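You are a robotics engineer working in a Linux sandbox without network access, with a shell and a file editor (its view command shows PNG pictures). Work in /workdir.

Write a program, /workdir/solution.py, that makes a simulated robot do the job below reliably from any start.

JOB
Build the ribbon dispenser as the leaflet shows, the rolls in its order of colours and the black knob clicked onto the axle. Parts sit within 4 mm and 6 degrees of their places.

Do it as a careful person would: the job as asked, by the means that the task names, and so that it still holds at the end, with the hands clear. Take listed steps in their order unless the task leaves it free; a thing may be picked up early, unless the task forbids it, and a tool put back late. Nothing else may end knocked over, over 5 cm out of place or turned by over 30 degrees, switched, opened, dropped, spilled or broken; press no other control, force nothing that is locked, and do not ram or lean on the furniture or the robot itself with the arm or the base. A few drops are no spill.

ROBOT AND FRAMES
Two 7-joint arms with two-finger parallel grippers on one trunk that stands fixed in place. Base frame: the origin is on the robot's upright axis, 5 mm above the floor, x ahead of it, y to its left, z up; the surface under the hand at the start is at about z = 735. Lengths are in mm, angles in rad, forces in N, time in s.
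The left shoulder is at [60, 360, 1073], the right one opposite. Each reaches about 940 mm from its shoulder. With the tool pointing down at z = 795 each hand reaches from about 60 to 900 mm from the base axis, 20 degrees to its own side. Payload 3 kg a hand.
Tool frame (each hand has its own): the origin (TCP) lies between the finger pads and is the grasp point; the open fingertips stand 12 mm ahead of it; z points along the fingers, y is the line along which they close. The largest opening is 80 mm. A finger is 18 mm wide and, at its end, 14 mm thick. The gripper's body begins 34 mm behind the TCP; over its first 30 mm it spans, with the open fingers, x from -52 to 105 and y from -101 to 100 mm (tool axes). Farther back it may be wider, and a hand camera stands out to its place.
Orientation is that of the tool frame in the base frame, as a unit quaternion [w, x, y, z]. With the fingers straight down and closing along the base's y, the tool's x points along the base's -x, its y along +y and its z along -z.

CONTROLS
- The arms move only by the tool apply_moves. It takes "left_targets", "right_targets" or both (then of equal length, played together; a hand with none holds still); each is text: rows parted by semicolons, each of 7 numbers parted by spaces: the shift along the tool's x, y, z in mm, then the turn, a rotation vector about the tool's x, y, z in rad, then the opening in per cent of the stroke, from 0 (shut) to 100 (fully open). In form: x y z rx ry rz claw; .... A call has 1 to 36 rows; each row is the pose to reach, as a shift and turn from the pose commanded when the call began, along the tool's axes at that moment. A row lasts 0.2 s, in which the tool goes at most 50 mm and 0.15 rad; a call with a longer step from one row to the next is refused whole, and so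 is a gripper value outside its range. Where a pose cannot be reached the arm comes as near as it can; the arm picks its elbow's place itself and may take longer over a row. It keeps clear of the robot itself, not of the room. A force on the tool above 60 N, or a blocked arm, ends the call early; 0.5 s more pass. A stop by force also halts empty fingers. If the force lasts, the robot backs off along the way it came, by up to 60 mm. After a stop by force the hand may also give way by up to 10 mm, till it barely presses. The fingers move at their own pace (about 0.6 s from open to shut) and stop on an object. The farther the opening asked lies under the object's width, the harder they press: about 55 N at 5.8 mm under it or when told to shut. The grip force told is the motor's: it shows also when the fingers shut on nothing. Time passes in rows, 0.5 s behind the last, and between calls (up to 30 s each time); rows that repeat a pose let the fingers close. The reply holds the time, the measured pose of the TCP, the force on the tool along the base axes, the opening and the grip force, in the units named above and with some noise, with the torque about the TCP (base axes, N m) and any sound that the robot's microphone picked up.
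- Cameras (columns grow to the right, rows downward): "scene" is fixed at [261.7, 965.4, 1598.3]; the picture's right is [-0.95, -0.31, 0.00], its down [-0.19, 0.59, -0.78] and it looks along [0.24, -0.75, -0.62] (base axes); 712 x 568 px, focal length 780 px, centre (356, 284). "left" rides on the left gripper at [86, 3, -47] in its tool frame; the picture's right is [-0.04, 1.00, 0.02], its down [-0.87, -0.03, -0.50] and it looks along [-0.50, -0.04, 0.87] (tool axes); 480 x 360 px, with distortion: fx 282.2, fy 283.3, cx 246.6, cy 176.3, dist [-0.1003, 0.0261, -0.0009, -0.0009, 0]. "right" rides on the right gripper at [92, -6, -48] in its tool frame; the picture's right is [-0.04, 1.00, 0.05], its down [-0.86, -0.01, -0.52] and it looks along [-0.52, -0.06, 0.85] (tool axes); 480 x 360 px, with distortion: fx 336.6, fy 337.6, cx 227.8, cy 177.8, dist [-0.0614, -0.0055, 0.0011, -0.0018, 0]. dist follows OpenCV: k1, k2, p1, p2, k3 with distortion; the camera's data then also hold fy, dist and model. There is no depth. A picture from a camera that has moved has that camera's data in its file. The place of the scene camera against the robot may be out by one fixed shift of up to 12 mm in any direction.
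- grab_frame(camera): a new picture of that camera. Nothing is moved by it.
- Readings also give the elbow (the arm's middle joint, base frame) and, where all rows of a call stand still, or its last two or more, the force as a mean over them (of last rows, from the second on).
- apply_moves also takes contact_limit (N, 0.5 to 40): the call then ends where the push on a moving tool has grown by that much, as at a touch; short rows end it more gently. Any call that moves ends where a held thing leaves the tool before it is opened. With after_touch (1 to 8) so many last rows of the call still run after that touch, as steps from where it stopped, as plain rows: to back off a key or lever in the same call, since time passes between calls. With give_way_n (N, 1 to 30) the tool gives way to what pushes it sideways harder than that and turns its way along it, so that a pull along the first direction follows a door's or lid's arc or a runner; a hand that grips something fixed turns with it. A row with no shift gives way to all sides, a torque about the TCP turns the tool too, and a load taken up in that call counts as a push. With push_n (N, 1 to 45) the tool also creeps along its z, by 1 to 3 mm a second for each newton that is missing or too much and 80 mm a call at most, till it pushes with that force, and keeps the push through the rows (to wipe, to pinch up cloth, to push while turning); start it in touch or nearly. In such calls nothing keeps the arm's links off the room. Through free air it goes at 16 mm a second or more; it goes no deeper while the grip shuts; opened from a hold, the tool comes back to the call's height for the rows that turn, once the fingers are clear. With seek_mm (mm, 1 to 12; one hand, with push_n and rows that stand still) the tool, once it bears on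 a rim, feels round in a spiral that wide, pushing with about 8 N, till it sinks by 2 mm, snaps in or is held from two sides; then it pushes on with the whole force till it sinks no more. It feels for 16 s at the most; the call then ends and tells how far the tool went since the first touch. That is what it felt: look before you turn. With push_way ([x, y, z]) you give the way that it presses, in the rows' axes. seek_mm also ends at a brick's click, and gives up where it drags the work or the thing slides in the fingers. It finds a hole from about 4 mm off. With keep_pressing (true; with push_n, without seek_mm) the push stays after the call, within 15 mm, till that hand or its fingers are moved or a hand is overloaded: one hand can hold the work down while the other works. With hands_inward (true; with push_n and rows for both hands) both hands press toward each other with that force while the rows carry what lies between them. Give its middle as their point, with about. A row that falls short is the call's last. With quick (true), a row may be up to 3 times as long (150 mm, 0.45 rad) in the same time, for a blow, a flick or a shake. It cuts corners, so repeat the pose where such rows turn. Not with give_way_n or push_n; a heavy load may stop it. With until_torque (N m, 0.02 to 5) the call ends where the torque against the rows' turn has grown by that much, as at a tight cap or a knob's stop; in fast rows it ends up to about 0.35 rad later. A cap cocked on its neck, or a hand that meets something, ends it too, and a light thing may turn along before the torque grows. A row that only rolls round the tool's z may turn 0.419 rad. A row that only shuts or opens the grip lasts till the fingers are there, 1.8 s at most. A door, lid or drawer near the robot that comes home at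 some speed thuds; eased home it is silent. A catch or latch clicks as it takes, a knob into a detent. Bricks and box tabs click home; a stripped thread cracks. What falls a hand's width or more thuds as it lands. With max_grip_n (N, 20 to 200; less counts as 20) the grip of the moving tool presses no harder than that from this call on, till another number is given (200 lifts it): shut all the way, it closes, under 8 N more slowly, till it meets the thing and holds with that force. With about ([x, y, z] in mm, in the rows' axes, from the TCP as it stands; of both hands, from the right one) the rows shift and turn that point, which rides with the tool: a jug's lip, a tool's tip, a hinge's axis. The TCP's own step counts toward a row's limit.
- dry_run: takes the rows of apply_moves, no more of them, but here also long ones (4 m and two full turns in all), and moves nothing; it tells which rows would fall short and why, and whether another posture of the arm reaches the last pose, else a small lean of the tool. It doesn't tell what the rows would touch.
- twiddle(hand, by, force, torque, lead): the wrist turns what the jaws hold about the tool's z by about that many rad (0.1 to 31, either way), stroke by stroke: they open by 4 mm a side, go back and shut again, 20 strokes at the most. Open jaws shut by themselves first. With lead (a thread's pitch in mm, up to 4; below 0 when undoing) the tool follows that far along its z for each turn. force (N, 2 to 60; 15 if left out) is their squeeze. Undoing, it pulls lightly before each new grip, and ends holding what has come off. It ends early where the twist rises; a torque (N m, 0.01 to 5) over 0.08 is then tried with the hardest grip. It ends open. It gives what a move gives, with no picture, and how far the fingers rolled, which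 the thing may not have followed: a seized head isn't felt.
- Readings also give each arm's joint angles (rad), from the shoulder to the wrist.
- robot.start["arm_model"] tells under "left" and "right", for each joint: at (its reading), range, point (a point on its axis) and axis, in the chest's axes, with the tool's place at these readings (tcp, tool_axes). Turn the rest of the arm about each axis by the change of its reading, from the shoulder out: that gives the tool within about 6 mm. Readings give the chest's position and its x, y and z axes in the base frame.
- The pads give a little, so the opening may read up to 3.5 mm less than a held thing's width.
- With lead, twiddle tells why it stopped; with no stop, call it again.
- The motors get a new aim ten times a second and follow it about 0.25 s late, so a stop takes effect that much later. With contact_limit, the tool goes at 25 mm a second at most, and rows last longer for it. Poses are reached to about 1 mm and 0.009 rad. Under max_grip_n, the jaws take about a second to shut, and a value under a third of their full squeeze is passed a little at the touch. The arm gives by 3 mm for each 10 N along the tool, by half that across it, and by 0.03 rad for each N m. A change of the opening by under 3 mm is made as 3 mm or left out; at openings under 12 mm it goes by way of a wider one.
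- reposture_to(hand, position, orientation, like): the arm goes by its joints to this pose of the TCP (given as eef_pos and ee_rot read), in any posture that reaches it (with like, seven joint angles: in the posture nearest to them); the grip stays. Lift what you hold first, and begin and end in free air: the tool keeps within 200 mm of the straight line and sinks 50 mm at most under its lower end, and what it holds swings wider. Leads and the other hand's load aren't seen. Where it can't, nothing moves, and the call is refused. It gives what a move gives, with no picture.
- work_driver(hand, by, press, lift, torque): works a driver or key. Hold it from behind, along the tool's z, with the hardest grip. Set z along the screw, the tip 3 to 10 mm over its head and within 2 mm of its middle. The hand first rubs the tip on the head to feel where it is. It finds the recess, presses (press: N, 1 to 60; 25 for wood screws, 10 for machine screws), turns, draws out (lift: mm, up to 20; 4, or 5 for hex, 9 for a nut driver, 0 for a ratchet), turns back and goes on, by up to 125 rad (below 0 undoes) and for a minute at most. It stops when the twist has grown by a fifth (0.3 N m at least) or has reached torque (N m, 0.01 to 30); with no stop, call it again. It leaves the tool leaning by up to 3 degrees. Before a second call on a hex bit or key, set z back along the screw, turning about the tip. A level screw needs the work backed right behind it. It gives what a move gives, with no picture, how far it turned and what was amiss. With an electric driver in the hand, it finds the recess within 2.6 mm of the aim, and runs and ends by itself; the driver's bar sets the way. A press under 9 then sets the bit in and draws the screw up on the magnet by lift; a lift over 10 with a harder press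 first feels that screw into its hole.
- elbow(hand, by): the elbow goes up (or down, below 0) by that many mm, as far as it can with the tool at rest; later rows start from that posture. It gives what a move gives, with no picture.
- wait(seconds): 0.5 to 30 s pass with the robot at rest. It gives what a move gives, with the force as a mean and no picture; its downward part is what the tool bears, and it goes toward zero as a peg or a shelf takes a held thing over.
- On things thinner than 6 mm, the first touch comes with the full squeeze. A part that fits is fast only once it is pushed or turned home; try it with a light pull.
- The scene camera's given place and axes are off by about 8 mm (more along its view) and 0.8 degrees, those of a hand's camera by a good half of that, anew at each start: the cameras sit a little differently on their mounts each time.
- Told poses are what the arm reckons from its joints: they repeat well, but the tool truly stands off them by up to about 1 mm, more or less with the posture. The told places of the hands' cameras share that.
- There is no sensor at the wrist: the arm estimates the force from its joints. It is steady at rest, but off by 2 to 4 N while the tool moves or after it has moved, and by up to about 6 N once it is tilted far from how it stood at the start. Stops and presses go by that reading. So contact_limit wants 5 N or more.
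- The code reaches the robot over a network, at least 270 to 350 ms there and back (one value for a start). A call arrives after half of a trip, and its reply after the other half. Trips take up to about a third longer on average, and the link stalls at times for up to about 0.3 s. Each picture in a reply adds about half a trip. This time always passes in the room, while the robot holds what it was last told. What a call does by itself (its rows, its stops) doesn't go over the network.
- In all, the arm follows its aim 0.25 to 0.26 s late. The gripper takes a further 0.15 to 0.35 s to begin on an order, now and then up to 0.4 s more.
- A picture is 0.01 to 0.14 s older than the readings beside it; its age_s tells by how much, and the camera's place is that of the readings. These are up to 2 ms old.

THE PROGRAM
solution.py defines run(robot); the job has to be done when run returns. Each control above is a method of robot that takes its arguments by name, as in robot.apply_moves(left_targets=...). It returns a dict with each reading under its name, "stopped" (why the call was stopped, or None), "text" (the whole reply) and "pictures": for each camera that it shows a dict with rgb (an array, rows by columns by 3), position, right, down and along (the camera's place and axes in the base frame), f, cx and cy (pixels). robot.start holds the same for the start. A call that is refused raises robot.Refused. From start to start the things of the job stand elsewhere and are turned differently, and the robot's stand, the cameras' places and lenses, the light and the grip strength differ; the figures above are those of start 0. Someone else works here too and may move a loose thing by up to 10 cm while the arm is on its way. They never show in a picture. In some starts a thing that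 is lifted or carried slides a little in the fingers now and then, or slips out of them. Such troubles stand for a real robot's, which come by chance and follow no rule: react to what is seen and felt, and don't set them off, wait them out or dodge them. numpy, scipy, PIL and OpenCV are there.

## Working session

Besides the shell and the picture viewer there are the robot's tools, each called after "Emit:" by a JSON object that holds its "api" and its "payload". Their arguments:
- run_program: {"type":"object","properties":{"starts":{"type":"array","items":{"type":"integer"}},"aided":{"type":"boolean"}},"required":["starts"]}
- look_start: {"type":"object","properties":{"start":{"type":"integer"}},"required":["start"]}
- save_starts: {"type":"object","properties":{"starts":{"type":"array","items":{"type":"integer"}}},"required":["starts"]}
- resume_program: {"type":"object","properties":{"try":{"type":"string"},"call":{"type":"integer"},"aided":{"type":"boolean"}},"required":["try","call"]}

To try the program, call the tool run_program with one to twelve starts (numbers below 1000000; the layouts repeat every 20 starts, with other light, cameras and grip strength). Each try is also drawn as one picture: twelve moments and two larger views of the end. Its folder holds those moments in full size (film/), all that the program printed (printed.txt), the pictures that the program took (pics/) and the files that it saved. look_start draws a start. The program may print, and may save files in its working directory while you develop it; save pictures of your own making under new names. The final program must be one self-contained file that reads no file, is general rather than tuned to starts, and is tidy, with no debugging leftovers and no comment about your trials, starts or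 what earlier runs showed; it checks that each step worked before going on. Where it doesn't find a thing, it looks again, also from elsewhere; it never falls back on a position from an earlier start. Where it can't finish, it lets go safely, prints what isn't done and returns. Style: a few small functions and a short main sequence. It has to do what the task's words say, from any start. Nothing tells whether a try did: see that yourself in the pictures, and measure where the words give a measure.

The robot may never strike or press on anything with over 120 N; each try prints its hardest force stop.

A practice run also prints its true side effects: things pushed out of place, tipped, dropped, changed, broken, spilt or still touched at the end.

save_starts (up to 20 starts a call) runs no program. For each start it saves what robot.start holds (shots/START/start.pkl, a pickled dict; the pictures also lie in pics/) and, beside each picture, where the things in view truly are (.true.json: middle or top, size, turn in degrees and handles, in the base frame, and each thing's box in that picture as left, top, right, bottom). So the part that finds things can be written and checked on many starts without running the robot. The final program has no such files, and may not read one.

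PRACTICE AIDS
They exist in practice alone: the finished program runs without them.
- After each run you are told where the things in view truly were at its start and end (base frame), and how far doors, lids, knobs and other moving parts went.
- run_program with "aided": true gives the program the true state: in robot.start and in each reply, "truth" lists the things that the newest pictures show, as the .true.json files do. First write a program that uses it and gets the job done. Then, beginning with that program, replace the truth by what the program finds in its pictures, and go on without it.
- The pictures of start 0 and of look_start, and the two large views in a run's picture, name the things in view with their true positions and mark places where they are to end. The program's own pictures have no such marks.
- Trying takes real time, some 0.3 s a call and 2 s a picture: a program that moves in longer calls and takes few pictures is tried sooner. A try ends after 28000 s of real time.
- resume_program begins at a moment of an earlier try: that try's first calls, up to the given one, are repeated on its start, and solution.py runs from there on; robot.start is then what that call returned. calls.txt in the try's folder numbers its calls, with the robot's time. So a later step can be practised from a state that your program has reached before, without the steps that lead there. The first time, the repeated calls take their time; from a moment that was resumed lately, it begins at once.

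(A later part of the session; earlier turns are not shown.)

View /workdir/runs/026_start22/film.png

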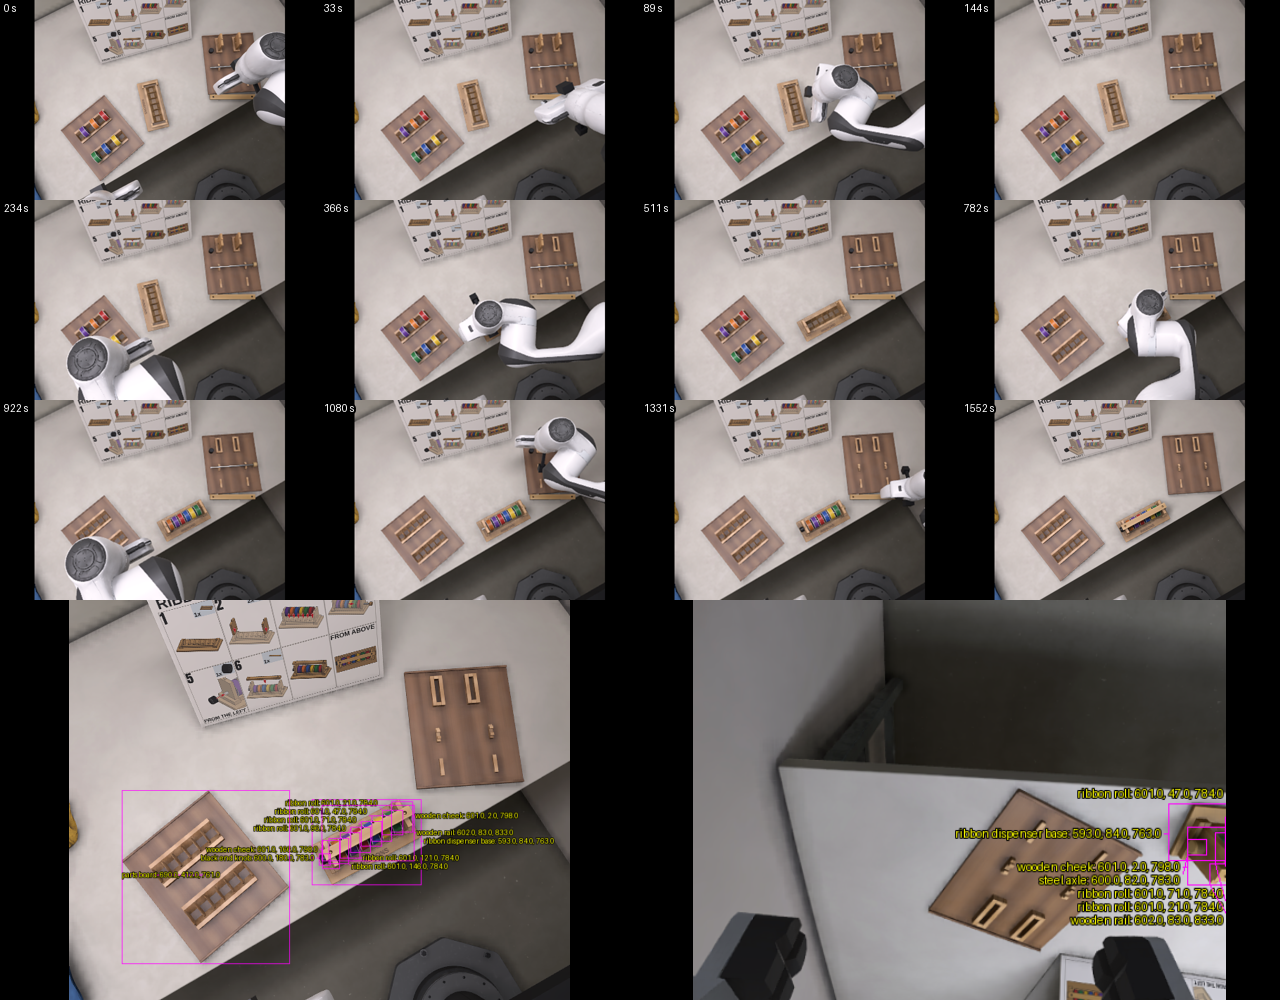

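```bash
cd /workdir; wc -l src/*.py; cat src/10_geom.py src/20_shape.py src/25_kit.py
```

```text
   71 src/10_geom.py
  158 src/20_shape.py
  104 src/25_kit.py
  159 src/30_view.py
  173 src/35_fit.py
  139 src/40_parts.py
  147 src/50_arm.py
  166 src/55_bench.py
  161 src/60_survey.py
  106 src/65_track.py
  150 src/70_plan.py
  147 src/80_hand.py
  232 src/90_steps.py
 1913 total
import collections
import contextlib
import copy
import functools
import itertools

import cv2
import numpy as np
from scipy.linalg import block_diag
from scipy.optimize import linear_sum_assignment
from scipy.spatial import ConvexHull
from scipy.spatial.transform import Rotation

# ---------------------------------------------------------------- poses (4 x 4, mm)

X, Y, Z = np.eye(3)
SAME = np.eye(4)


def unit(v):
    return v / (np.linalg.norm(v, axis=-1, keepdims=True) + 1e-12)


def frame(axes=np.eye(3), origin=(0, 0, 0)):
    pose = np.eye(4)
    pose[:3, :3], pose[:3, 3] = axes, origin
    return pose


def shift(x=0.0, y=0.0, z=0.0):
    return frame(origin=(x, y, z))


def turn(axis, degrees):
    return frame(Rotation.from_rotvec(axis * np.radians(degrees)).as_matrix())


def inv(pose):
    return np.linalg.inv(pose)


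def carry(pose, points):
    return np.asarray(points) @ pose[:3, :3].T + pose[:3, 3]


def twist(six):
    """The pose for a shift and a rotation vector."""
    return frame(Rotation.from_rotvec(six[3:]).as_matrix(), six[:3])


def between(a, b):
    """The shift and rotation vector that lead from a to b, in a's axes."""
    step = inv(a) @ b
    return np.r_[step[:3, 3], Rotation.from_matrix(step[:3, :3]).as_rotvec()]


def gap(a, b):
    """How far two poses are apart, in mm and in degrees."""
    step = between(a, b)
    return np.linalg.norm(step[:3]), np.degrees(np.linalg.norm(step[3:]))


def heading(v):
    return np.degrees(np.arctan2(v[..., 1], v[..., 0]))


def aimed(yaw, lean=0.0):
    """The tool pointing down with its camera looking toward yaw, then leant so that the camera rises."""
    return turn(Z, yaw) @ turn(Y, lean + 180)


# ---------------------------------------------------------------- shapes

EDGE_STEP = 2.0
WOOD, PLAIN, BLACK, STEEL, RIBBON = range(5)
END, SIDE = (1, 0), (0, 1)


class Solid:
    """A convex piece: its corners, its face planes, and rows for points along its edges.

    An edge row holds a point, the edge's direction, the normals of the two faces that meet
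    there, a radius and a material. With a radius it stands for the side line of a cylinder.
    """

    def __init__(self, corners, edges=None, material=WOOD):
        self.corners = np.array(corners, float)
        hull = ConvexHull(self.corners)
        self.planes = np.unique(hull.equations.round(4), axis=0)
        edges = np.reshape(list(self.creases(hull)) if edges is None else edges, (-1, 13))
        self.edges = np.c_[edges, np.full(len(edges), material)]

    def creases(self, hull):
        normals = hull.equations[:, :3]
        for i, neighbours in enumerate(hull.neighbors):
            for j in neighbours:
                if i < j and normals[i] @ normals[j] < 0.85:
                    a, b = self.corners[np.intersect1d(hull.simplices[i], hull.simplices[j])]
                    for point in spaced(a, b):
                        yield np.r_[point, unit(b - a), normals[i], normals[j], 0]


def spaced(a, b, most=200):
    return np.linspace(a, b, min(round(np.linalg.norm(b - a) / EDGE_STEP), most) + 1)[1:-1]


def box(xs, ys, zs):
    return Solid(list(itertools.product(xs, ys, zs)))


def rim(centre, radius, facing, faces=(END, SIDE)):
    """Edge rows of a circle; the normals of its two faces are given along the axis and outward."""
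    across = np.roll(facing, 1)
    rows = []
    for angle in np.linspace(0, 2 * np.pi, int(np.clip(3 * radius, 16, 48)), endpoint=False):
        out = np.cos(angle) * across + np.sin(angle) * np.cross(facing, across)
        normals = unit(np.array(faces) @ [facing, out])
        rows.append(np.r_[centre + radius * out, np.cross(facing, out), normals.ravel(), 0])
    return rows


def cylinder(axis, start, end, radius, tapers=((0, 0), (0, 0)), material=WOOD):
    """A cylinder on one of the axes; each taper is a length and the radius that it takes off."""
    corners, edges, full = [], [], []
    for at, way, (length, less) in zip((start, end), (-1, 1), tapers):
        full.append(axis * (at - way * length))
        slope = (less, length) if less and material != WOOD else SIDE
        shoulder = rim(full[-1], radius, axis * way, (slope, SIDE))
        edges += rim(axis * at, radius - less, axis * way, (END, slope)) + shoulder * (slope != SIDE)
        corners += shoulder
    sides = [np.r_[point, axis, axis, -axis, side * radius] for side in (-1, 1) for point in spaced(*full, 18)]
    return Solid([row[:3] for row in corners + edges], edges + sides, material)


def bore(centre, axis, half_length, radius):
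    return [row for way in (-1, 1) for row in rim(centre + way * half_length * axis, radius, way * axis, (END, END))]


def spots(xs, ys, zs, normal, material):
    """Rows for points on a surface: where, which way it faces, and what it should look like."""
    return [np.r_[point, normal, material] for point in itertools.product(xs, ys, zs)]


class Shape:
    """Solids joined into one rigid part, with the holes and coloured spots by which it is known."""

    def __init__(self, solids, holes=(), patches=()):
        self.planes = [solid.planes for solid in solids]
        self.corners = np.vstack([solid.corners for solid in solids])
        self.breaks = np.cumsum([len(solid.corners) for solid in solids])
        self.spots = np.reshape(patches, (-1, 7))
        edges = np.vstack([solid.edges for solid in solids])
        point, one, other = edges[:, :3], 0.2 * edges[:, 6:9], 0.2 * edges[:, 9:12]
        joined = np.any([self.depth(point + a - 0.5 * b) > 0 for a, b in ((one, other), (other, one))], axis=0)
        self.edges = np.vstack([edges[~joined | (edges[:, 12] != 0)], *[np.r_[row, WOOD] for row in holes]])
        self.clarity = 1 - 0.35 * np.mean(np.isin(self.edges[:, 13], (STEEL, PLAIN)))

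    def scaled(self, factor):
        new = copy.copy(self)
        new.planes = [planes * [1, 1, 1, factor] for planes in self.planes]
        new.corners, new.edges, new.spots = self.corners * factor, self.edges.copy(), self.spots.copy()
        new.edges[:, [0, 1, 2, 12]] *= factor
        new.spots[:, :3] *= factor
        return new

    def samples(self, count):
        return np.float32(self.edges[np.linspace(0, len(self.edges) - 1, count).astype(int)])

    def depth(self, points):
        """How deep points lie inside the shape; below 0 outside."""
        return np.max([-(points @ planes[:, :3].T + planes[:, 3]).max(-1) for planes in self.planes], axis=0)

    def hides(self, eye, points):
        """Which points the shape hides from an eye."""
        hidden = np.zeros(len(points), bool)
        for planes in self.planes:
            slope = (points - eye) @ planes[:, :3].T + 1e-9
            crossing = -(planes[:, :3] @ eye + planes[:, 3] + 0.2) / slope
            enter = np.where(slope < 0, crossing, 0).max(1, initial=0)
            hidden |= enter < np.where(slope > 0, crossing, 1).min(1, initial=1)
        return hidden


def outline(edges, eye):
    """Where edge rows lie as seen from an eye (or a stack of eyes), and which show; creases do in wood only."""
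    point, along, radius = edges[:, :3], edges[:, 3:6], edges[:, 12:13]
    one, other = (eye @ normal.T - (point * normal).sum(1) for normal in (edges[:, 6:9], edges[:, 9:12]))
    if radius.any():
        out = eye[..., None, :] - point - along * one[..., None]
        ratio = radius / np.sqrt(np.einsum("...i,...i", out, out)[..., None] + 1e-6)
        point = point + ratio * (out * ratio + np.cross(along, out) * np.sqrt(np.maximum(1 - ratio ** 2, 0)))
    return point, (np.maximum(one, other) >= 0) & ((edges[:, 13] == WOOD) | (one * other <= 0))


class Body:
    """A shape at a pose; with a holder (an arm or another body) it moves along with that."""

    def __init__(self, shape, pose=SAME, holder=None):
        self.shape, self.holder = shape, holder
        self.pose, self.support, self.score = pose, 0, 0

    @property
    def pose(self):
        return self.holder.pose @ self.offset if self.holder else self.offset

    @pose.setter
    def pose(self, pose):
        self.offset = inv(self.holder.pose) @ pose if self.holder else pose

    @property
    def held(self):
        return isinstance(self.holder, Arm)

    @property
    def corners(self):
        return carry(self.pose, self.shape.corners)

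    def pass_to(self, holder):
        pose, self.holder = self.pose, holder
        self.pose = pose

    def depth(self, points):
        return self.shape.depth(carry(inv(self.pose), points))

    def hides(self, eye, points):
        back = inv(self.pose)
        return self.shape.hides(carry(back, eye), carry(back, points))


# ---------------------------------------------------------------- the kit, in mm at its nominal size
# In the dispenser's frame x runs along the axle toward its head, the lettered front is at -y.

HUES = {"red": 357, "orange": 24, "yellow": 49, "green": 135, "blue": 218, "purple": 272}
PITCH, SLOT_X, AXLE_Z, FLOOR_Z, BOARD_Z, CHEEK_HEIGHT = 26.07, 85.8, 36.2, 9.0, 5.4, 72.0
SHEET = shift(y=-96, z=4.7) @ turn(X, 61.2)
BOTH = (-1, 1)
FINGERTIP = 12.0


def cradle(y, z):
    """The two sloped rails and the pointed dividers that hold a row of rolls."""
    half = 3 * PITCH
    slope = ((8.6, 0), (21.4, 13.4), (29.9, 13.4), (29.9, 0))
    blade = ((-1.95, 0), (1.95, 0), (-1.95, 17), (1.95, 17), (0, 20.8))
    rails = [Solid([(e * (half + 1.9), y + side * a, z + b) for e in BOTH for a, b in slope]) for side in BOTH]
    return rails + [Solid([(x + a, y + e * 17.1, z + b) for e in BOTH for a, b in blade])
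                    for x in np.linspace(-half, half, 7)]


def base_shape():
    solids = [box((-110, 110), (-56, 40), (0, FLOOR_Z))] + cradle(0, FLOOR_Z)
    for e in BOTH:
        solids.append(box((e * 91.3, e * 99.4), (-35.8, 35.8), (FLOOR_Z, 21.1)))
        solids += [box((e * 80.5, e * 91.3), (side * 28.6, side * 35.8), (FLOOR_Z, 21.1)) for side in BOTH]
    return Shape(solids, (), spots((-100, -35, 35, 100), (-48, 30), [9], Z, WOOD)
                 + spots((-70, 0, 70), (-68, 54), [9], Z, PLAIN) + spots((-124, 124), (-30, 15), [9], Z, PLAIN))


def board_shape(fittings):
    lips = [box((-120, 120), (e * 136, e * 140.2), (BOARD_Z, 9.1)) for e in BOTH]
    return Shape([box((-120, 120), (-140.2, 140.2), (0, BOARD_Z))] + lips + fittings, (),
                 spots((-105, 105), (-120, 0, 120), [BOARD_Z], Z, WOOD) + spots((-140, 140), (-100, 100), [0], Z, PLAIN))


def roll_board_shape():
    return board_shape(cradle(60.2, BOARD_Z) + cradle(-55, BOARD_Z))


def parts_board_shape():
    fittings = []
    for e in BOTH:
        for x in (-49.8, 30.2):
            fittings += [box((x + e * 5.5, x + e * 14), (49, 121.5), (BOARD_Z, 17.5)),
                         box((x - 5.5, x + 5.5), (85.2 + e * 28.6, 85.2 + e * 36.2), (BOARD_Z, 17.5))]
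        for ys, top in (((-115.5, -75.5), 13.7), ((-36, -4), 14.5), ((-31, -24.7), 19.6), ((-15.3, -9), 19.6)):
            fittings.append(box((e * 56, e * 64), ys, (BOARD_Z, top)))
    return board_shape(fittings)


def leaflet_shape():
    sheet = Solid(carry(SHEET, box((-210, 210), (0, 297), (-2, 0)).corners))
    prints = [(-148, 192, WOOD), (125, 53, WOOD), (180, 53, WOOD), (152, 72, WOOD), (45, 55, WOOD), (-164, 64, BLACK),
              (50, 25, PLAIN), (150, 25, PLAIN), (-150, 235, PLAIN), (50, 128, PLAIN), (150, 285, PLAIN)]
    return Shape([sheet], (), [np.r_[carry(SHEET, (u, v, 0)), SHEET[:3, 2], look] for u, v, look in prints])


def cheek_shape():
    solids = [box((-4.9, 4.9), (-27.9, 27.9), (-36, 36)), cylinder(Z, 36, 47, 3, ((0, 0), (2.5, 1.3)))]
    faces = [row for e in BOTH for row in spots([e * 5], (-20, 20), (-15, 28), e * X, WOOD)]
    return Shape(solids, bore((AXLE_Z - FLOOR_Z - 36) * Z, X, 4.9, 4.75), faces + spots([0], (-20, 20), [36], Z, WOOD))


def roll_shape(colour):
    ring = [carry(turn(X, angle), Z) for angle in range(0, 360, 45)]
    ribbon = [np.r_[24 * out + 4 * e * X, out, RIBBON + colour] for out in ring for e in BOTH]
    faces = [np.r_[16 * out + 10 * e * X, e * X, RIBBON + colour] for out in ring[::2] for e in BOTH]
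    flanges = [cylinder(X, x - 0.8, x + 0.8, 25, material=PLAIN) for x in (-9.1, 9.1)]
    return Shape([cylinder(X, -9, 9, 23.8)] + flanges, bore(0 * X, X, 10, 8.9), ribbon + faces)


def axle_shape():
    solids = [cylinder(X, -105, 90, 4, ((4, 2.2), (0, 0)), STEEL), cylinder(X, 90, 105, 11, ((0, 0), (1.5, 1.5)))]
    return Shape(solids, (), spots(np.linspace(-98, 82, 9), [0], [0], 0 * Z, STEEL)
                 + spots((95, 100), (-5, 5), [0], 0 * Z, WOOD))


def knob_shape():
    solids = [cylinder(X, -8.5, 8.5, 10.8, ((2.7, 2.7), (0, 0)), BLACK)]
    return Shape(solids, rim(8.5 * X, 4.6, X, (END, END)), spots((-3, 3), (-4, 4), (-4, 4), 0 * Z, BLACK))


def rail_shape():
    holes = [row for e in BOTH for row in bore(e * SLOT_X * X, Z, 5.9, 3.8)]
    return Shape([box((-100, 100), (-10.9, 10.9), (-5.9, 5.9))], holes,
                 spots((-95, -60, -20, 20, 60, 95), (-5, 5), [0], 0 * Z, WOOD))


@functools.lru_cache(maxsize=None)
def hand_shape(opening, margin=0):
    """The gripper in its tool frame: the fingers and, with a little to spare, body, wrist and camera."""
    inner, wide, thick, tip = opening / 2 - margin, 9.5 + margin, 14 + 2 * margin, FINGERTIP + margin
    end = list(itertools.product(((wide, -9), (wide, tip - 2.5), (wide - 3, tip)), (0, thick)))
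    shank = ((7, -9), (thick, -9), (7, -36), (thick + 12, -28), (thick + 12, -36))
    solids = [box((-22, 22), (-105, 105), (-110, -32)), box((-56, -22), (-20, 20), (-88, -41)),
              box((-48, 48), (-48, 48), (-230, -105))]
    for e in BOTH:
        solids.append(Solid([(side * x, e * (inner + y), z) for side in BOTH for (x, z), y in end]))
        solids.append(Solid([(side * (wide + 1), e * (inner + y), z) for side in BOTH for y, z in shank]))
    if not margin:
        solids += [box((72, 110), (-22, 22), (-85, -46)), box((22, 72), (-8, 8), (-100, -70))]
    return Shape(solids)
```

```bash
cd /workdir; cat src/30_view.py src/35_fit.py src/40_parts.py
```

```text
# ---------------------------------------------------------------- pictures

DIRECTIONS = 12


def ramp(value, low, high):
    return np.clip((value - low) / (high - low), 0, 1)


def blur(image, sigma):
    return cv2.GaussianBlur(image, (0, 0), sigma)


def direction_of(run):
    return np.rint(np.arctan2(run[..., 1], run[..., 0]) * (DIRECTIONS / np.pi)).astype(int) % DIRECTIONS


def hue_match(hue, name):
    return np.abs((hue - HUES[name] + 180) % 360 - 180)


def neutral_colour(rgb, guess):
    """The colour in which this picture shows grey things; the guess if it shows too few."""
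    pixels = cv2.resize(rgb, (80, 60), interpolation=cv2.INTER_AREA).reshape(-1, 3) + 1.0
    for limit in (0.35, 0.15, 0.1) if guess is None else (0.15, 0.1):
        tint = np.ptp(np.log(pixels / (1 if guess is None else guess)), axis=1)
        grey = pixels[(tint < limit) & (pixels.sum(1) > 0.6 * np.percentile(pixels.sum(1), 95))]
        guess = np.median(grey, axis=0) if len(grey) > 300 else guess
    return np.full(3, 170.0) if guess is None else guess


def told_pose(picture):
    axes = np.transpose([picture["right"], picture["down"], picture["along"]])
    return frame(Rotation.from_matrix(axes).as_matrix(), picture["position"])


class View:
    """One picture of a hand camera, with its lens and its pose."""

    def __init__(self, picture, camera, hands):
        self.told, self.camera, self.hands, self.sway = told_pose(picture), camera, hands, np.zeros(6)
        self.focal = (picture["f"], picture.get("fy", picture["f"]))
        self.centre = (picture["cx"], picture["cy"])
        self.distortion = [float(k) for k in picture.get("dist", [0] * 5)]
        camera.grey = neutral_colour(picture["rgb"], camera.grey)
        self.image = blur((picture["rgb"] / camera.grey).astype(np.float32), 0.7)
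        self.size = np.array(self.image.shape[1::-1])
        self.explained = np.zeros((DIRECTIONS, *self.image.shape[:2]), bool)

    @property
    def pose(self):
        return self.told @ twist(self.camera.error) @ twist(self.sway)

    def lens(self, local):
        """Pixels of points given in the camera's frame."""
        depth = np.maximum(local[..., 2], 1)
        x, y = local[..., 0] / depth, local[..., 1] / depth
        k1, k2, p1, p2, k3 = self.distortion
        r = np.minimum(x * x + y * y, 1.8)
        gain = 1 + r * (k1 + r * (k2 + r * k3)) + np.clip(2 * (p1 * y + p2 * x), -0.1, 0.1)
        return np.stack([(x * gain + p2 * r) * self.focal[0] + self.centre[0],
                         (y * gain + p1 * r) * self.focal[1] + self.centre[1]], axis=-1)

    def project(self, points):
        return self.lens(carry(inv(self.pose), points))

    def index(self, pixels):
        whole = np.clip(pixels + 0.5, 0, self.size - 1).astype(np.int32)
        return whole[..., 1], whole[..., 0]

    def shows(self, points):
        return self.open[self.index(self.project(points))]

    def visible(self, body, others):
        """The edge points of a body that nothing hides, and their edge rows."""
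        eye = self.pose[:3, 3]
        local, seen = outline(body.shape.edges, carry(inv(body.pose), eye))
        points = carry(body.pose, local)
        seen = seen & self.shows(points)
        for other in {body, *others, *self.hands[1:]}:
            seen[seen] = ~other.hides(eye, points[seen] + 2.5 * unit(eye - points[seen]) * (other is not body))
        return points[seen], body.shape.edges[seen]

    def explain(self, bodies):
        """Note which edges belong to known bodies, so that a search passes them over."""
        marks = np.zeros(self.explained.shape, np.uint8)
        for body in bodies:
            points, edges = self.visible(body, bodies)
            pixels = self.project(points)
            run = self.project(points + edges[:, 3:6] @ body.pose[:3, :3].T) - pixels
            marks[((direction_of(run) + np.c_[-1:2]) % DIRECTIONS, *self.index(pixels))] = 1
        self.explained = np.array([cv2.dilate(layer, np.ones((3, 3))) > 0 for layer in marks])

    def open(self):
        """The pixels that are neither at the border nor behind a gripper."""
        grid = np.mgrid[1.5:self.size[0]:4, 1.5:self.size[1]:4].T
        matrix = np.array([[self.focal[0], 0, self.centre[0]], [0, self.focal[1], self.centre[1]], [0, 0, 1]])
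        flat = cv2.undistortPoints(grid.reshape(-1, 1, 2), matrix, np.array(self.distortion))[:, 0]
        far = carry(self.pose, 200 * np.c_[flat, np.ones(len(flat))])
        clear = ~self.hands[0].hides(self.pose[:3, 3], far).reshape(grid.shape[:2])
        return np.pad(clear[1:-1, 1:-1], 1).repeat(4, 0).repeat(4, 1)

    def contrast(self):
        """Brightness and two colour differences, against the brightness nearby."""
        mix = np.float32([[0.33, 0.34, 0.33], [1.2, 0, -1.2], [-0.6, 1.2, -0.6]])
        return self.image @ mix.T / np.sqrt(blur(self.image.mean(2), 8) + 0.05)[..., None]

    def edge_maps(self):
        """How much each pixel looks like an edge of each direction, with wide and with narrow leeway."""
        dy, dx = np.gradient(blur(self.contrast, 0.7), axis=(0, 1))
        tensor = ((dx + 1j * dy) ** 2).sum(2)
        strength, angle = np.sqrt(np.abs(tensor)), np.angle(tensor) / 2
        strength = ramp(strength, 0.006, 0.04) * (strength / (cv2.dilate(strength, np.ones((3, 3))) + 1e-6)) ** 2
        maps = [np.float32(strength * np.sin(angle - k * np.pi / DIRECTIONS) ** 12) for k in range(DIRECTIONS)]
        return [np.float16([blur(cv2.dilate(m, np.ones((size, size))), size / 4) for m in maps]) for size in (7, 3)]

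    def materials(self):
        """How much each pixel looks like wood, plain grey, black, steel and each ribbon."""
        hue, saturation, value = cv2.split(cv2.cvtColor(self.image + 0.02, cv2.COLOR_RGB2HSV))
        plain = ramp(saturation, 0.3, 0.15)
        maps = [ramp(saturation, 0.17, 0.33) * ramp(np.abs(hue - 31), 28, 17), plain * ramp(value, 0.25, 0.45),
                ramp(value, 0.6, 0.35) * ramp(saturation, 0.45, 0.28), ramp(saturation, 0.4, 0.15)]
        for name in HUES:
            leeway = 9 if name in ("red", "orange", "yellow") else 20
            maps.append(ramp(hue_match(hue, name), 2 * leeway, leeway) * ramp(saturation * leeway ** 0.5, 1.5, 2.2))
        return np.float16(maps)

    def find_edges(self, pixels, along, outward, materials, reach):
        """For each pixel the offset to the likeliest edge across it, and how clear that edge is."""
        offsets = np.arange(-reach - 1, reach + 1.1, 0.5)
        grid = pixels[:, None] + offsets[:, None] * outward[:, None]
        profile = sum(cv2.remap(self.contrast, np.float32(grid + k * along[:, None]), None, cv2.INTER_CUBIC)
                      for k in (-1.5, 0, 1.5)) / 3
        change = profile[:, 2:] - profile[:, :-2]
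        slope = np.linalg.norm(change, axis=2)
        change[materials == STEEL] = np.maximum(change[materials == STEEL], 0)
        for material, mix in ((STEEL, (0.6, 1, 0)), (BLACK, (1, 1, 0)), (PLAIN, (-1, 0.25, 0))):
            slope[materials == material] = np.maximum(change[materials == material] @ mix, 0)
        inner, offsets = slope[:, 1:-1], offsets[2:-2]
        peaks = (inner >= slope[:, :-2]) & (inner > slope[:, 2:])
        best = np.argmax(peaks * np.sqrt(inner) * np.exp(-(offsets / reach) ** 2), axis=1)
        rows = np.arange(len(best))
        before, at, after = slope[rows, best], slope[rows, best + 1], slope[rows, best + 2]
        fine = 0.25 * (before - after) / np.minimum(before - 2 * at + after, -1e-9)
        glow = 0.45 * (materials == PLAIN)
        return offsets[best] + np.clip(fine, -0.5, 0.5) - glow, ramp(at, 0.008, 0.035) * peaks[rows, best]


class Camera:
    """What is known of one hand's camera: its told pose on the hand, the error of that, its colour cast."""

    def __init__(self, mount):
        self.mount, self.error, self.grey = mount, np.zeros(6), None


# ---------------------------------------------------------------- fitting shapes to pictures

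# A leeway's columns are the shifts and turns, in a body's own axes, by which it may be off.
LOOSE = np.diag([10, 10, 10, 0.2, 0.2, 0.2])
LEVEL = np.diag([10, 10, 10, 1e-4, 1e-4, 0.2])
GROUNDED = np.diag([10, 10, 1e-3, 1e-4, 1e-4, 0.2])
MOUNT_ERROR = np.diag([4, 4, 7, 0.01, 0.01, 0.01])
SWAY = np.diag([0.3, 0.3, 0.3, 0.001, 0.001, 0.001])


def likeness(shape, poses, views, level, count):
    """How well a shape matches the views at each of many poses, from 0 to 1."""
    edges, patches, materials = shape.samples(count), np.float32(shape.spots[:, :6]), shape.spots[:, 6].astype(int)
    kinds = np.float32(materials[:, None] == np.unique(materials))
    sums, colours = np.zeros((2, len(poses))), np.zeros((2, len(poses), kinds.shape[1]))
    for view in views:
        shown = np.flatnonzero(view.shows(poses[:, :3, 3]))
        for some in np.array_split(shown, len(shown) * count // 60000 + 1):
            local = np.float32(inv(view.pose) @ poses[some])
            axes, origin = np.ascontiguousarray(local[:, :3, :3].transpose(0, 2, 1)), local[:, None, :3, 3]
            eye = -(axes * origin).sum(2)
            points, facing = outline(edges, eye)
            points, along = points @ axes + origin, edges[:, 3:6] @ axes
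            direction = direction_of(along[..., :2] * points[..., 2:] - points[..., :2] * along[..., 2:])
            at = view.index(view.lens(points))
            seen = facing & view.open[at]
            fresh = np.float32(seen & ~view.explained[(direction, *at)])
            sums[:, some] += (view.edge_maps[level][(direction, *at)] * fresh).sum(1), (seen + fresh).sum(1) / 2
            at = view.index(view.lens(patches[:, :3] @ axes + origin))
            slant = eye @ patches[:, 3:].T - 0.3 * np.outer(np.linalg.norm(eye, axis=1), patches[:, 3:].any(1))
            seen = (slant >= 0) & view.open[at]
            colours[:, some] += (view.materials[(materials, *at)] * seen) @ kinds, seen @ kinds
    coloured = colours[0].sum(1) / (colours[1].sum(1) + 0.1 * len(patches))
    none_lacking = ramp((colours[0] + 1) / (colours[1] + 1), 0.1, 0.5).min(1)
    return sums[0] / (sums[1] + 0.2 * count) * coloured * none_lacking


def search(shape, seeds, views, leeway, ground):
    """The few poses, near any of the seeds and on the ground if one is given, at which a shape matches best."""
    random = np.random.default_rng(0)
    extent = np.ptp(shape.corners, axis=0)
    poses, scores = seeds, likeness(shape, seeds, views, 0, 40)
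    for step, (keep, size) in enumerate(((400, 1), (150, 0.7), (60, 0.5), (30, 0.3), (15, 0.2), (8, 0.1))):
        parents = distinct(poses, scores, keep, extent.max())
        poses = np.repeat(parents, 5000 // (1 + step) // len(parents), axis=0)
        noise = random.normal(0, [0.6, 0.6, 0.6, 0.4, 0.4, 0.4], (len(poses), 6)) @ leeway.T
        noise *= size * random.uniform(0.2, 1.5, (len(poses), 1))
        noise[::5, 0] *= max(1, extent[0] / 35)
        if ground:
            noise[::2, 3:] = poses[::2, 2, :3] * noise[::2, 5:]
            poses[::7, :2, :3] *= -1
        poses[:, :3, 3] += np.einsum("nij,nj->ni", poses[:, :3, :3], noise[:, :3])
        poses[:, :3, :3] = poses[:, :3, :3] @ Rotation.from_rotvec(noise[:, 3:]).as_matrix()
        poses = np.concatenate([parents, poses])
        poses[:, 2, 3] -= ground.misfit(poses, shape, 2 + 10 * size) if ground else 0
        scores = likeness(shape, poses, views, int(step > 1), 90 + 40 * step)
    return distinct(poses, scores, 4, extent.max())


def distinct(poses, scores, count, extent):
    """The best poses, leaving out those next to a better one and not taking too many from one place."""
    best = np.argsort(-scores)[:count * 20 + 2000]
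    poses, scores, kept = poses[best], scores[best] + 1e-9, []
    while len(kept) < count and scores.any():
        kept.append(poses[np.argmax(scores)])
        turned, apart = np.linalg.norm(poses[:, :3, ::3] - kept[-1][:3, ::3], axis=1).T
        scores = scores * ((apart > 6) | (turned * extent > 12)) * np.exp(-1.2 / count * (apart < 25 + extent / 2))
    return np.array(kept)


def sight(body, view, others, reach):
    """A body's visible edge points in a view: where, their pull per mm, their miss in pixels, their weight."""
    points, edges = view.visible(body, others)
    off_the_ground = (points[:, 2] > body.corners[:, 2].min() + 1.2) | (edges[:, 13] != WOOD) | body.held
    points, edges = points[off_the_ground], edges[off_the_ground]
    if not len(points):
        return points, points, np.zeros(0), np.zeros(0)
    pixels = view.project(points)
    per_mm = np.stack([view.project(points + 0.01 * axis) - pixels for axis in (X, Y, Z)], axis=2) / 0.01
    along = np.einsum("nij,nj->ni", per_mm, edges[:, 3:6] @ body.pose[:3, :3].T)
    outward = unit(along)[:, ::-1] * [1, -1]
    inside = view.project(carry(body.pose, edges[:, :3] - 0.5 * (edges[:, 6:9] + edges[:, 9:12])))
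    outward *= np.where(((pixels - inside) * outward).sum(1, keepdims=True) < 0, -1, 1)
    miss, weight = view.find_edges(pixels, unit(along), outward, edges[:, 13], reach)
    return points, np.einsum("ni,nij->nj", outward, per_mm), miss, weight


def leverage(pose, points, pull):
    """How the points' pixels follow a small shift and turn of a frame, in its own axes."""
    return np.c_[pull @ pose[:3, :3], np.cross(points - pose[:3, 3], pull) @ pose[:3, :3]]


def fit(leeways, views, others=(), reaches=(6, 4, 3, 2, 2), calibrate=False):
    """Move bodies, each within its leeway, until their edges lie on those in the views.

    Each view may sway a little. To calibrate, the cameras' errors and the bodies' size are found as
    well; the factor by which the size changed is returned.
    """
    cameras = list({view.camera: None for view in views}) if calibrate else []
    slots = {item: slice(6 * i, 6 * i + 6) for i, item in enumerate([*leeways, *views, *cameras])}
    state = np.concatenate([np.zeros(6 * len(leeways)), *[v.sway for v in views], *[c.error for c in cameras], [0]])
    starts = {body: (body.pose, body.shape) for body in leeways}
    spread = block_diag(*leeways.values(), *[SWAY] * len(views), *[MOUNT_ERROR] * len(cameras), 0.05)
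    prior = inv(spread @ spread.T)
    for reach in reaches:
        rows, misses, weights = [], [], []
        for view, body in itertools.product(views, leeways):
            points, pull, miss, weight = sight(body, view, {*others, *leeways} - {body}, reach)
            row = np.zeros((len(points), len(state)))
            row[:, slots[body]] = leverage(body.pose, points, pull)
            row[:, slots[view]] = -leverage(view.pose, points, pull)
            if calibrate:
                row[:, slots[view.camera]] = row[:, slots[view]]
                row[:, -1] = (pull * (points - body.pose[:3, 3])).sum(1)
            rows.append(row), misses.append(miss), weights.append(weight)
        state = state + robust_step(np.vstack(rows), np.concatenate(misses), np.concatenate(weights), prior, state, reach)
        for body, (pose, shape) in starts.items():
            body.pose, body.shape = pose @ twist(state[slots[body]]), shape.scaled(1 + state[-1])
        for view in views:
            view.sway = state[slots[view]]
        for camera in cameras:
            camera.error = state[slots[camera]]
    for body in leeways:
        body.support = support(body, views, {*others, *leeways} - {body})
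    for view in views:
        view.sway = np.zeros(6)
    return 1 + state[-1]


def robust_step(rows, miss, weight, prior, state, reach):
    """A least-squares step that gives little heed to edges which lie far off the rest."""
    step = np.zeros(len(state))
    for scale in np.linspace(0.8, 0.3, 6) * reach:
        heed = weight / (1 + ((miss - rows @ step) / scale) ** 2) ** 2
        step = np.linalg.solve(rows.T @ (rows * heed[:, None]) + prior, rows.T @ (heed * miss) - prior @ state)
    return step


def support(body, views, others):
    """The share of a body's visible edges that the views bear out."""
    _, pull, miss, weight = (np.concatenate(column) for column in zip(*[sight(body, v, others, 2.5) for v in views]))
    near = np.abs(miss) < np.maximum(1, 0.5 * np.linalg.norm(pull, axis=1))
    return np.sum(near * np.minimum(2 * weight, 1)) / (len(miss) + 5) / body.shape.clarity


def locate(body, seeds, views, leeway, others=(), ground=None):
    """Put a body at the pose, near any of the seeds, that the views bear out best; a long one is also tried shifted."""
    def trial(pose):
        body.pose = pose
        fit({body: leeway}, views, others, (4, 3, 2, 2))
        possible = not (ground and ground.misfit(body.pose[None], body.shape, 3.5)[0])
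        return body.pose, body.support, likeness(body.shape, body.pose[None], views, 1, 300)[0] * possible

    def best(*trials):
        return max(trials, key=lambda tried: tried[1] * tried[2])

    found = best(*map(trial, search(body.shape, seeds, views, leeway, ground)))
    if np.ptp(body.shape.corners[:, 0]) > 100:
        shifted = found[0] @ np.array([shift(x) for x in range(-45, 46) if abs(x) > 2])
        found = best(found, *map(trial, distinct(shifted, likeness(body.shape, shifted, views, 1, 400), 2, 0)))
    body.pose, body.support, body.score = found


def calibrate(body, views):
    """Find the cameras' errors from many views of one body; returns the body's change of size."""
    for view in views:
        alone = Body(body.shape)
        locate(alone, body.pose[None], [view], LEVEL)
        if gap(alone.pose, body.pose)[1] < 10:
            view.sway = between(view.pose, body.pose @ inv(alone.pose) @ view.pose)
    return fit({body: LEVEL}, views, reaches=(4, 4, 3, 3, 2, 2), calibrate=True)


# ---------------------------------------------------------------- parts and how they can be held

PLAY = 13.0
SPINS = [turn(X, angle) for angle in range(0, 360, 15)]
HALF_TURN = turn(Z, 180)
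LEANS = (-90, -60, -45, -30, -15, 0, 15, 30, 45, 60, 90)


@functools.lru_cache(maxsize=None)
def hand_points(width):
    """Points on the gripper as it closes on a thing of this width; the corners come first."""
    wide, shut = hand_shape(width + PLAY), hand_shape(width)
    lattice = np.mgrid[-52.5:111:4.5, -103.5:104:4.5, -59.2:12:4.5].reshape(3, -1).T
    skin = lattice[np.abs(wide.depth(lattice) - 2.25) < 2.25]
    return np.float32(np.vstack([wide.corners, wide.edges[::3, :3], shut.edges[shut.edges[:, 2] > 9, :3], skin]))


def grasps(width, points, yaws, leans):
    """Tool poses in a part's frame, with the width to close on and a cost that prefers the first points."""
    return [(shift(*point) @ aimed(yaw, lean), width, 0.7 * rank)
            for (rank, point), yaw, lean in itertools.product(enumerate(points), yaws, leans)]


class Fixture(Body):
    """One of the large things that stand level on the table."""

    rests, leeway, round = (SAME,), LEVEL, False

    def __init__(self, name, shape, guess):
        super().__init__(shape, shift(*guess))
        self.name = name


class Part(Body):
    """A part of the kit.

    rests: the ways it can lie, the usual one first. twins: the turns that leave it looking the same.
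    tipping: how far it may be tilted when it is let go. seat: its pose in the dispenser.
    way_in and lead: along which direction of the dispenser it is put in, and from how far off.
    entry: the poses, against the seat, through which it gets there. asides: how these are varied if it does not.
    watched: along which directions the other hand looks at it when it is held. snug: it has little play in its seat.
    landmark: the point of it that shows best. stays: where it has been put down on its way. move: its latest move.
    needs_snap: it has yet to click home. done: it has been seen in its place.
    """

    rests, leeway, twins, tipping, way_in, lead = (SAME,), LOOSE, (SAME,), 0, -Z, 0
    watched, snug, landmark = [(X, -X)], True, np.zeros(3)
    stays, move, needs_snap, done = (), None, False, False

    def __init__(self, name, shape, scale, holds, seat=(0, 0, 0)):
        super().__init__(shape.scaled(scale))
        self.name, self.seat, self.lead = name, shift(*np.multiply(seat, scale)), self.lead * scale
        self.entry = [shift(*(-short * self.way_in)) for short in (self.lead, -1)]
        self.asides = [SAME] + [shift(*carry(turn(self.way_in, angle), 1.8 * Y)) for angle in (0, 120, 240, 180, 300, 60)]
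        self.points, self.round = np.float32(self.shape.edges[:, :3]), len(self.twins) >= len(SPINS)
        holds = [(frame(pose[:3, :3], scale * pose[:3, 3]), round(scale * width), cost) for pose, width, cost in holds]
        self.grasps = [g for g in holds if self.shape.depth(carry(g[0], hand_points(g[1] + 4))).max() < -1]

    def settle(self, relief):
        """Take out a tilt that is too small to tell, the meaningless spin of a round part, and any sinking in."""
        axes = self.pose[:3, :3]
        upright = axes[:, np.argmax(np.abs(axes[2]))]
        tilt = np.cross(upright, Z) * np.sign(upright[2])
        if np.ptp(np.cross(tilt, self.corners)[:, 2]) < 4:
            axes = Rotation.from_rotvec(tilt).as_matrix() @ axes
        if self.round and abs(axes[2, 0]) < 0.99:
            level = unit(np.cross(Z, axes[:, 0]))
            axes = np.c_[axes[:, 0], level, np.cross(axes[:, 0], level)]
        pose = frame(axes, self.pose[:3, 3])
        self.pose = shift(z=np.clip(-relief.lean.gaps(pose[None], self.points).min(), 0, 2)) @ pose


class Base(Part):
    leeway, watched = LEVEL, [(Y, -Y)]

    def __init__(self, scale):
        holds = grasps(59.8, [(0, 0, z) for z in (24.5, 26, 28)], (0, 180), range(-30, 31, 15))
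        super().__init__("base", base_shape(), scale, holds)


class Cheek(Part):
    """It is laid askew against the end divider, dipped in with one corner, pushed to the slot's end, set upright."""

    rests, twins, lead = (SAME, turn(Y, 90), turn(X, 90)), (SAME, HALF_TURN), 23

    def __init__(self, scale, end):
        holds = (grasps(9.8, [(0, 0, 22), (0, -14, 24), (0, 14, 24), (0, -20, 28), (0, 20, 28)], (-90, 90), LEANS)
                 + grasps(55.8, [(0, 0, 22), (-11.5, 0, 20), (11.5, 0, 20)], (0, 180), LEANS))
        seat = (end * SLOT_X, 0, FLOOR_Z + CHEEK_HEIGHT / 2)
        super().__init__("left cheek" if end < 0 else "right cheek", cheek_shape(), scale, holds, seat)
        corner = shift(0, 27.9 * scale, -36 * scale)
        steps = ((0.7, -2.5, 23, 6, 0.75), (0.7, -2.5, 17, 6, 0.75), (-1.7, -2.5, 14.5, 6, 0.75), (-1.7, -2.5, 8.5, 6, 0.75),
                 (-1.3, 1.6, 8.5, 6, -0.2), (-1.3, 1.6, 7.5, 0, -0.2), (-1.1, 1, -1, 0, -0.2))
        self.entry = [shift(end * x, y, z * scale) @ turn(Z, -end * skew) @ corner @ turn(X, -tilt) @ inv(corner)
                      for x, y, z, tilt, skew in steps]
        self.asides = [turn(Z, end * skew) for skew in (0, -0.4, 0.4, -0.8, 0.8)]


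class Roll(Part):
    rests, twins, tipping, lead = (SAME, turn(Y, 90)), SPINS + [HALF_TURN @ spin for spin in SPINS], 8, 30
    snug = False

    def __init__(self, scale, colour, pocket):
        leans = (-90, -65, -43, -35, -25, -17, -10, 0, 10, 17, 25, 35, 43, 65, 90)
        holds = grasps(50, [(0, 0, 4), (0, 0, 7), (-6, 0, 4), (6, 0, 4)], [0], leans)
        seat = ((pocket - 2.5) * PITCH, 0, AXLE_Z)
        super().__init__(list(HUES)[colour] + " roll", roll_shape(colour), scale, holds, seat)


class Axle(Part):
    twins, way_in, lead, watched, landmark = SPINS, -X, 206, [(Y, -Y), (-Z,)], 95 * X

    def __init__(self, scale):
        holds = (grasps(22, [(98, 0, z) for z in (0, 2, 4, 6)], (0, 180), (-25, -12, 0, 15, 25, 40))
                 + grasps(8, [(x, 0, z) for z in (3, 6, 8) for x in (10, 40, 70, -20)], (0, 180), (-20, 0, 20)))
        super().__init__("axle", axle_shape(), scale, holds, (0.7, 0, AXLE_Z))
        self.asides = self.asides[:4]


class Knob(Part):
    rests, twins, tipping, way_in, lead = (turn(Y, 90), SAME, turn(Y, -90)), SPINS, 17, X, 22
    watched, needs_snap = [(-X - Y, -X + Y)], True

    def __init__(self, scale):
        points = [(-4, 0, 3), (-4, 0, 5), (-7.5, 0, 0), (-7.5, 0, 4.5), (7.5, 0, 3)]
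        holds = grasps(22, points, (0, 180), (-75, -60, -52, -42, -25, 0, 25, 35, 45, 65, 90))
        super().__init__("knob", knob_shape(), scale, holds, (-100.2, 0, AXLE_Z))


class Rail(Part):
    rests, twins, lead = (SAME, turn(X, 90)), (SAME, HALF_TURN, turn(X, 180), turn(Y, 180)), 20
    watched = [(Y, -Y)]

    def __init__(self, scale):
        points = [(x, 0, z) for z in (3, 6, 9, 11.5, 13.5) for x in (0, -25, 25, -55, 55, -88, 88)]
        holds = grasps(21.8, points, [0], (0, -20, 20))
        super().__init__("rail", rail_shape(), scale, holds, (0, 0, FLOOR_Z + CHEEK_HEIGHT + 5.9))
```

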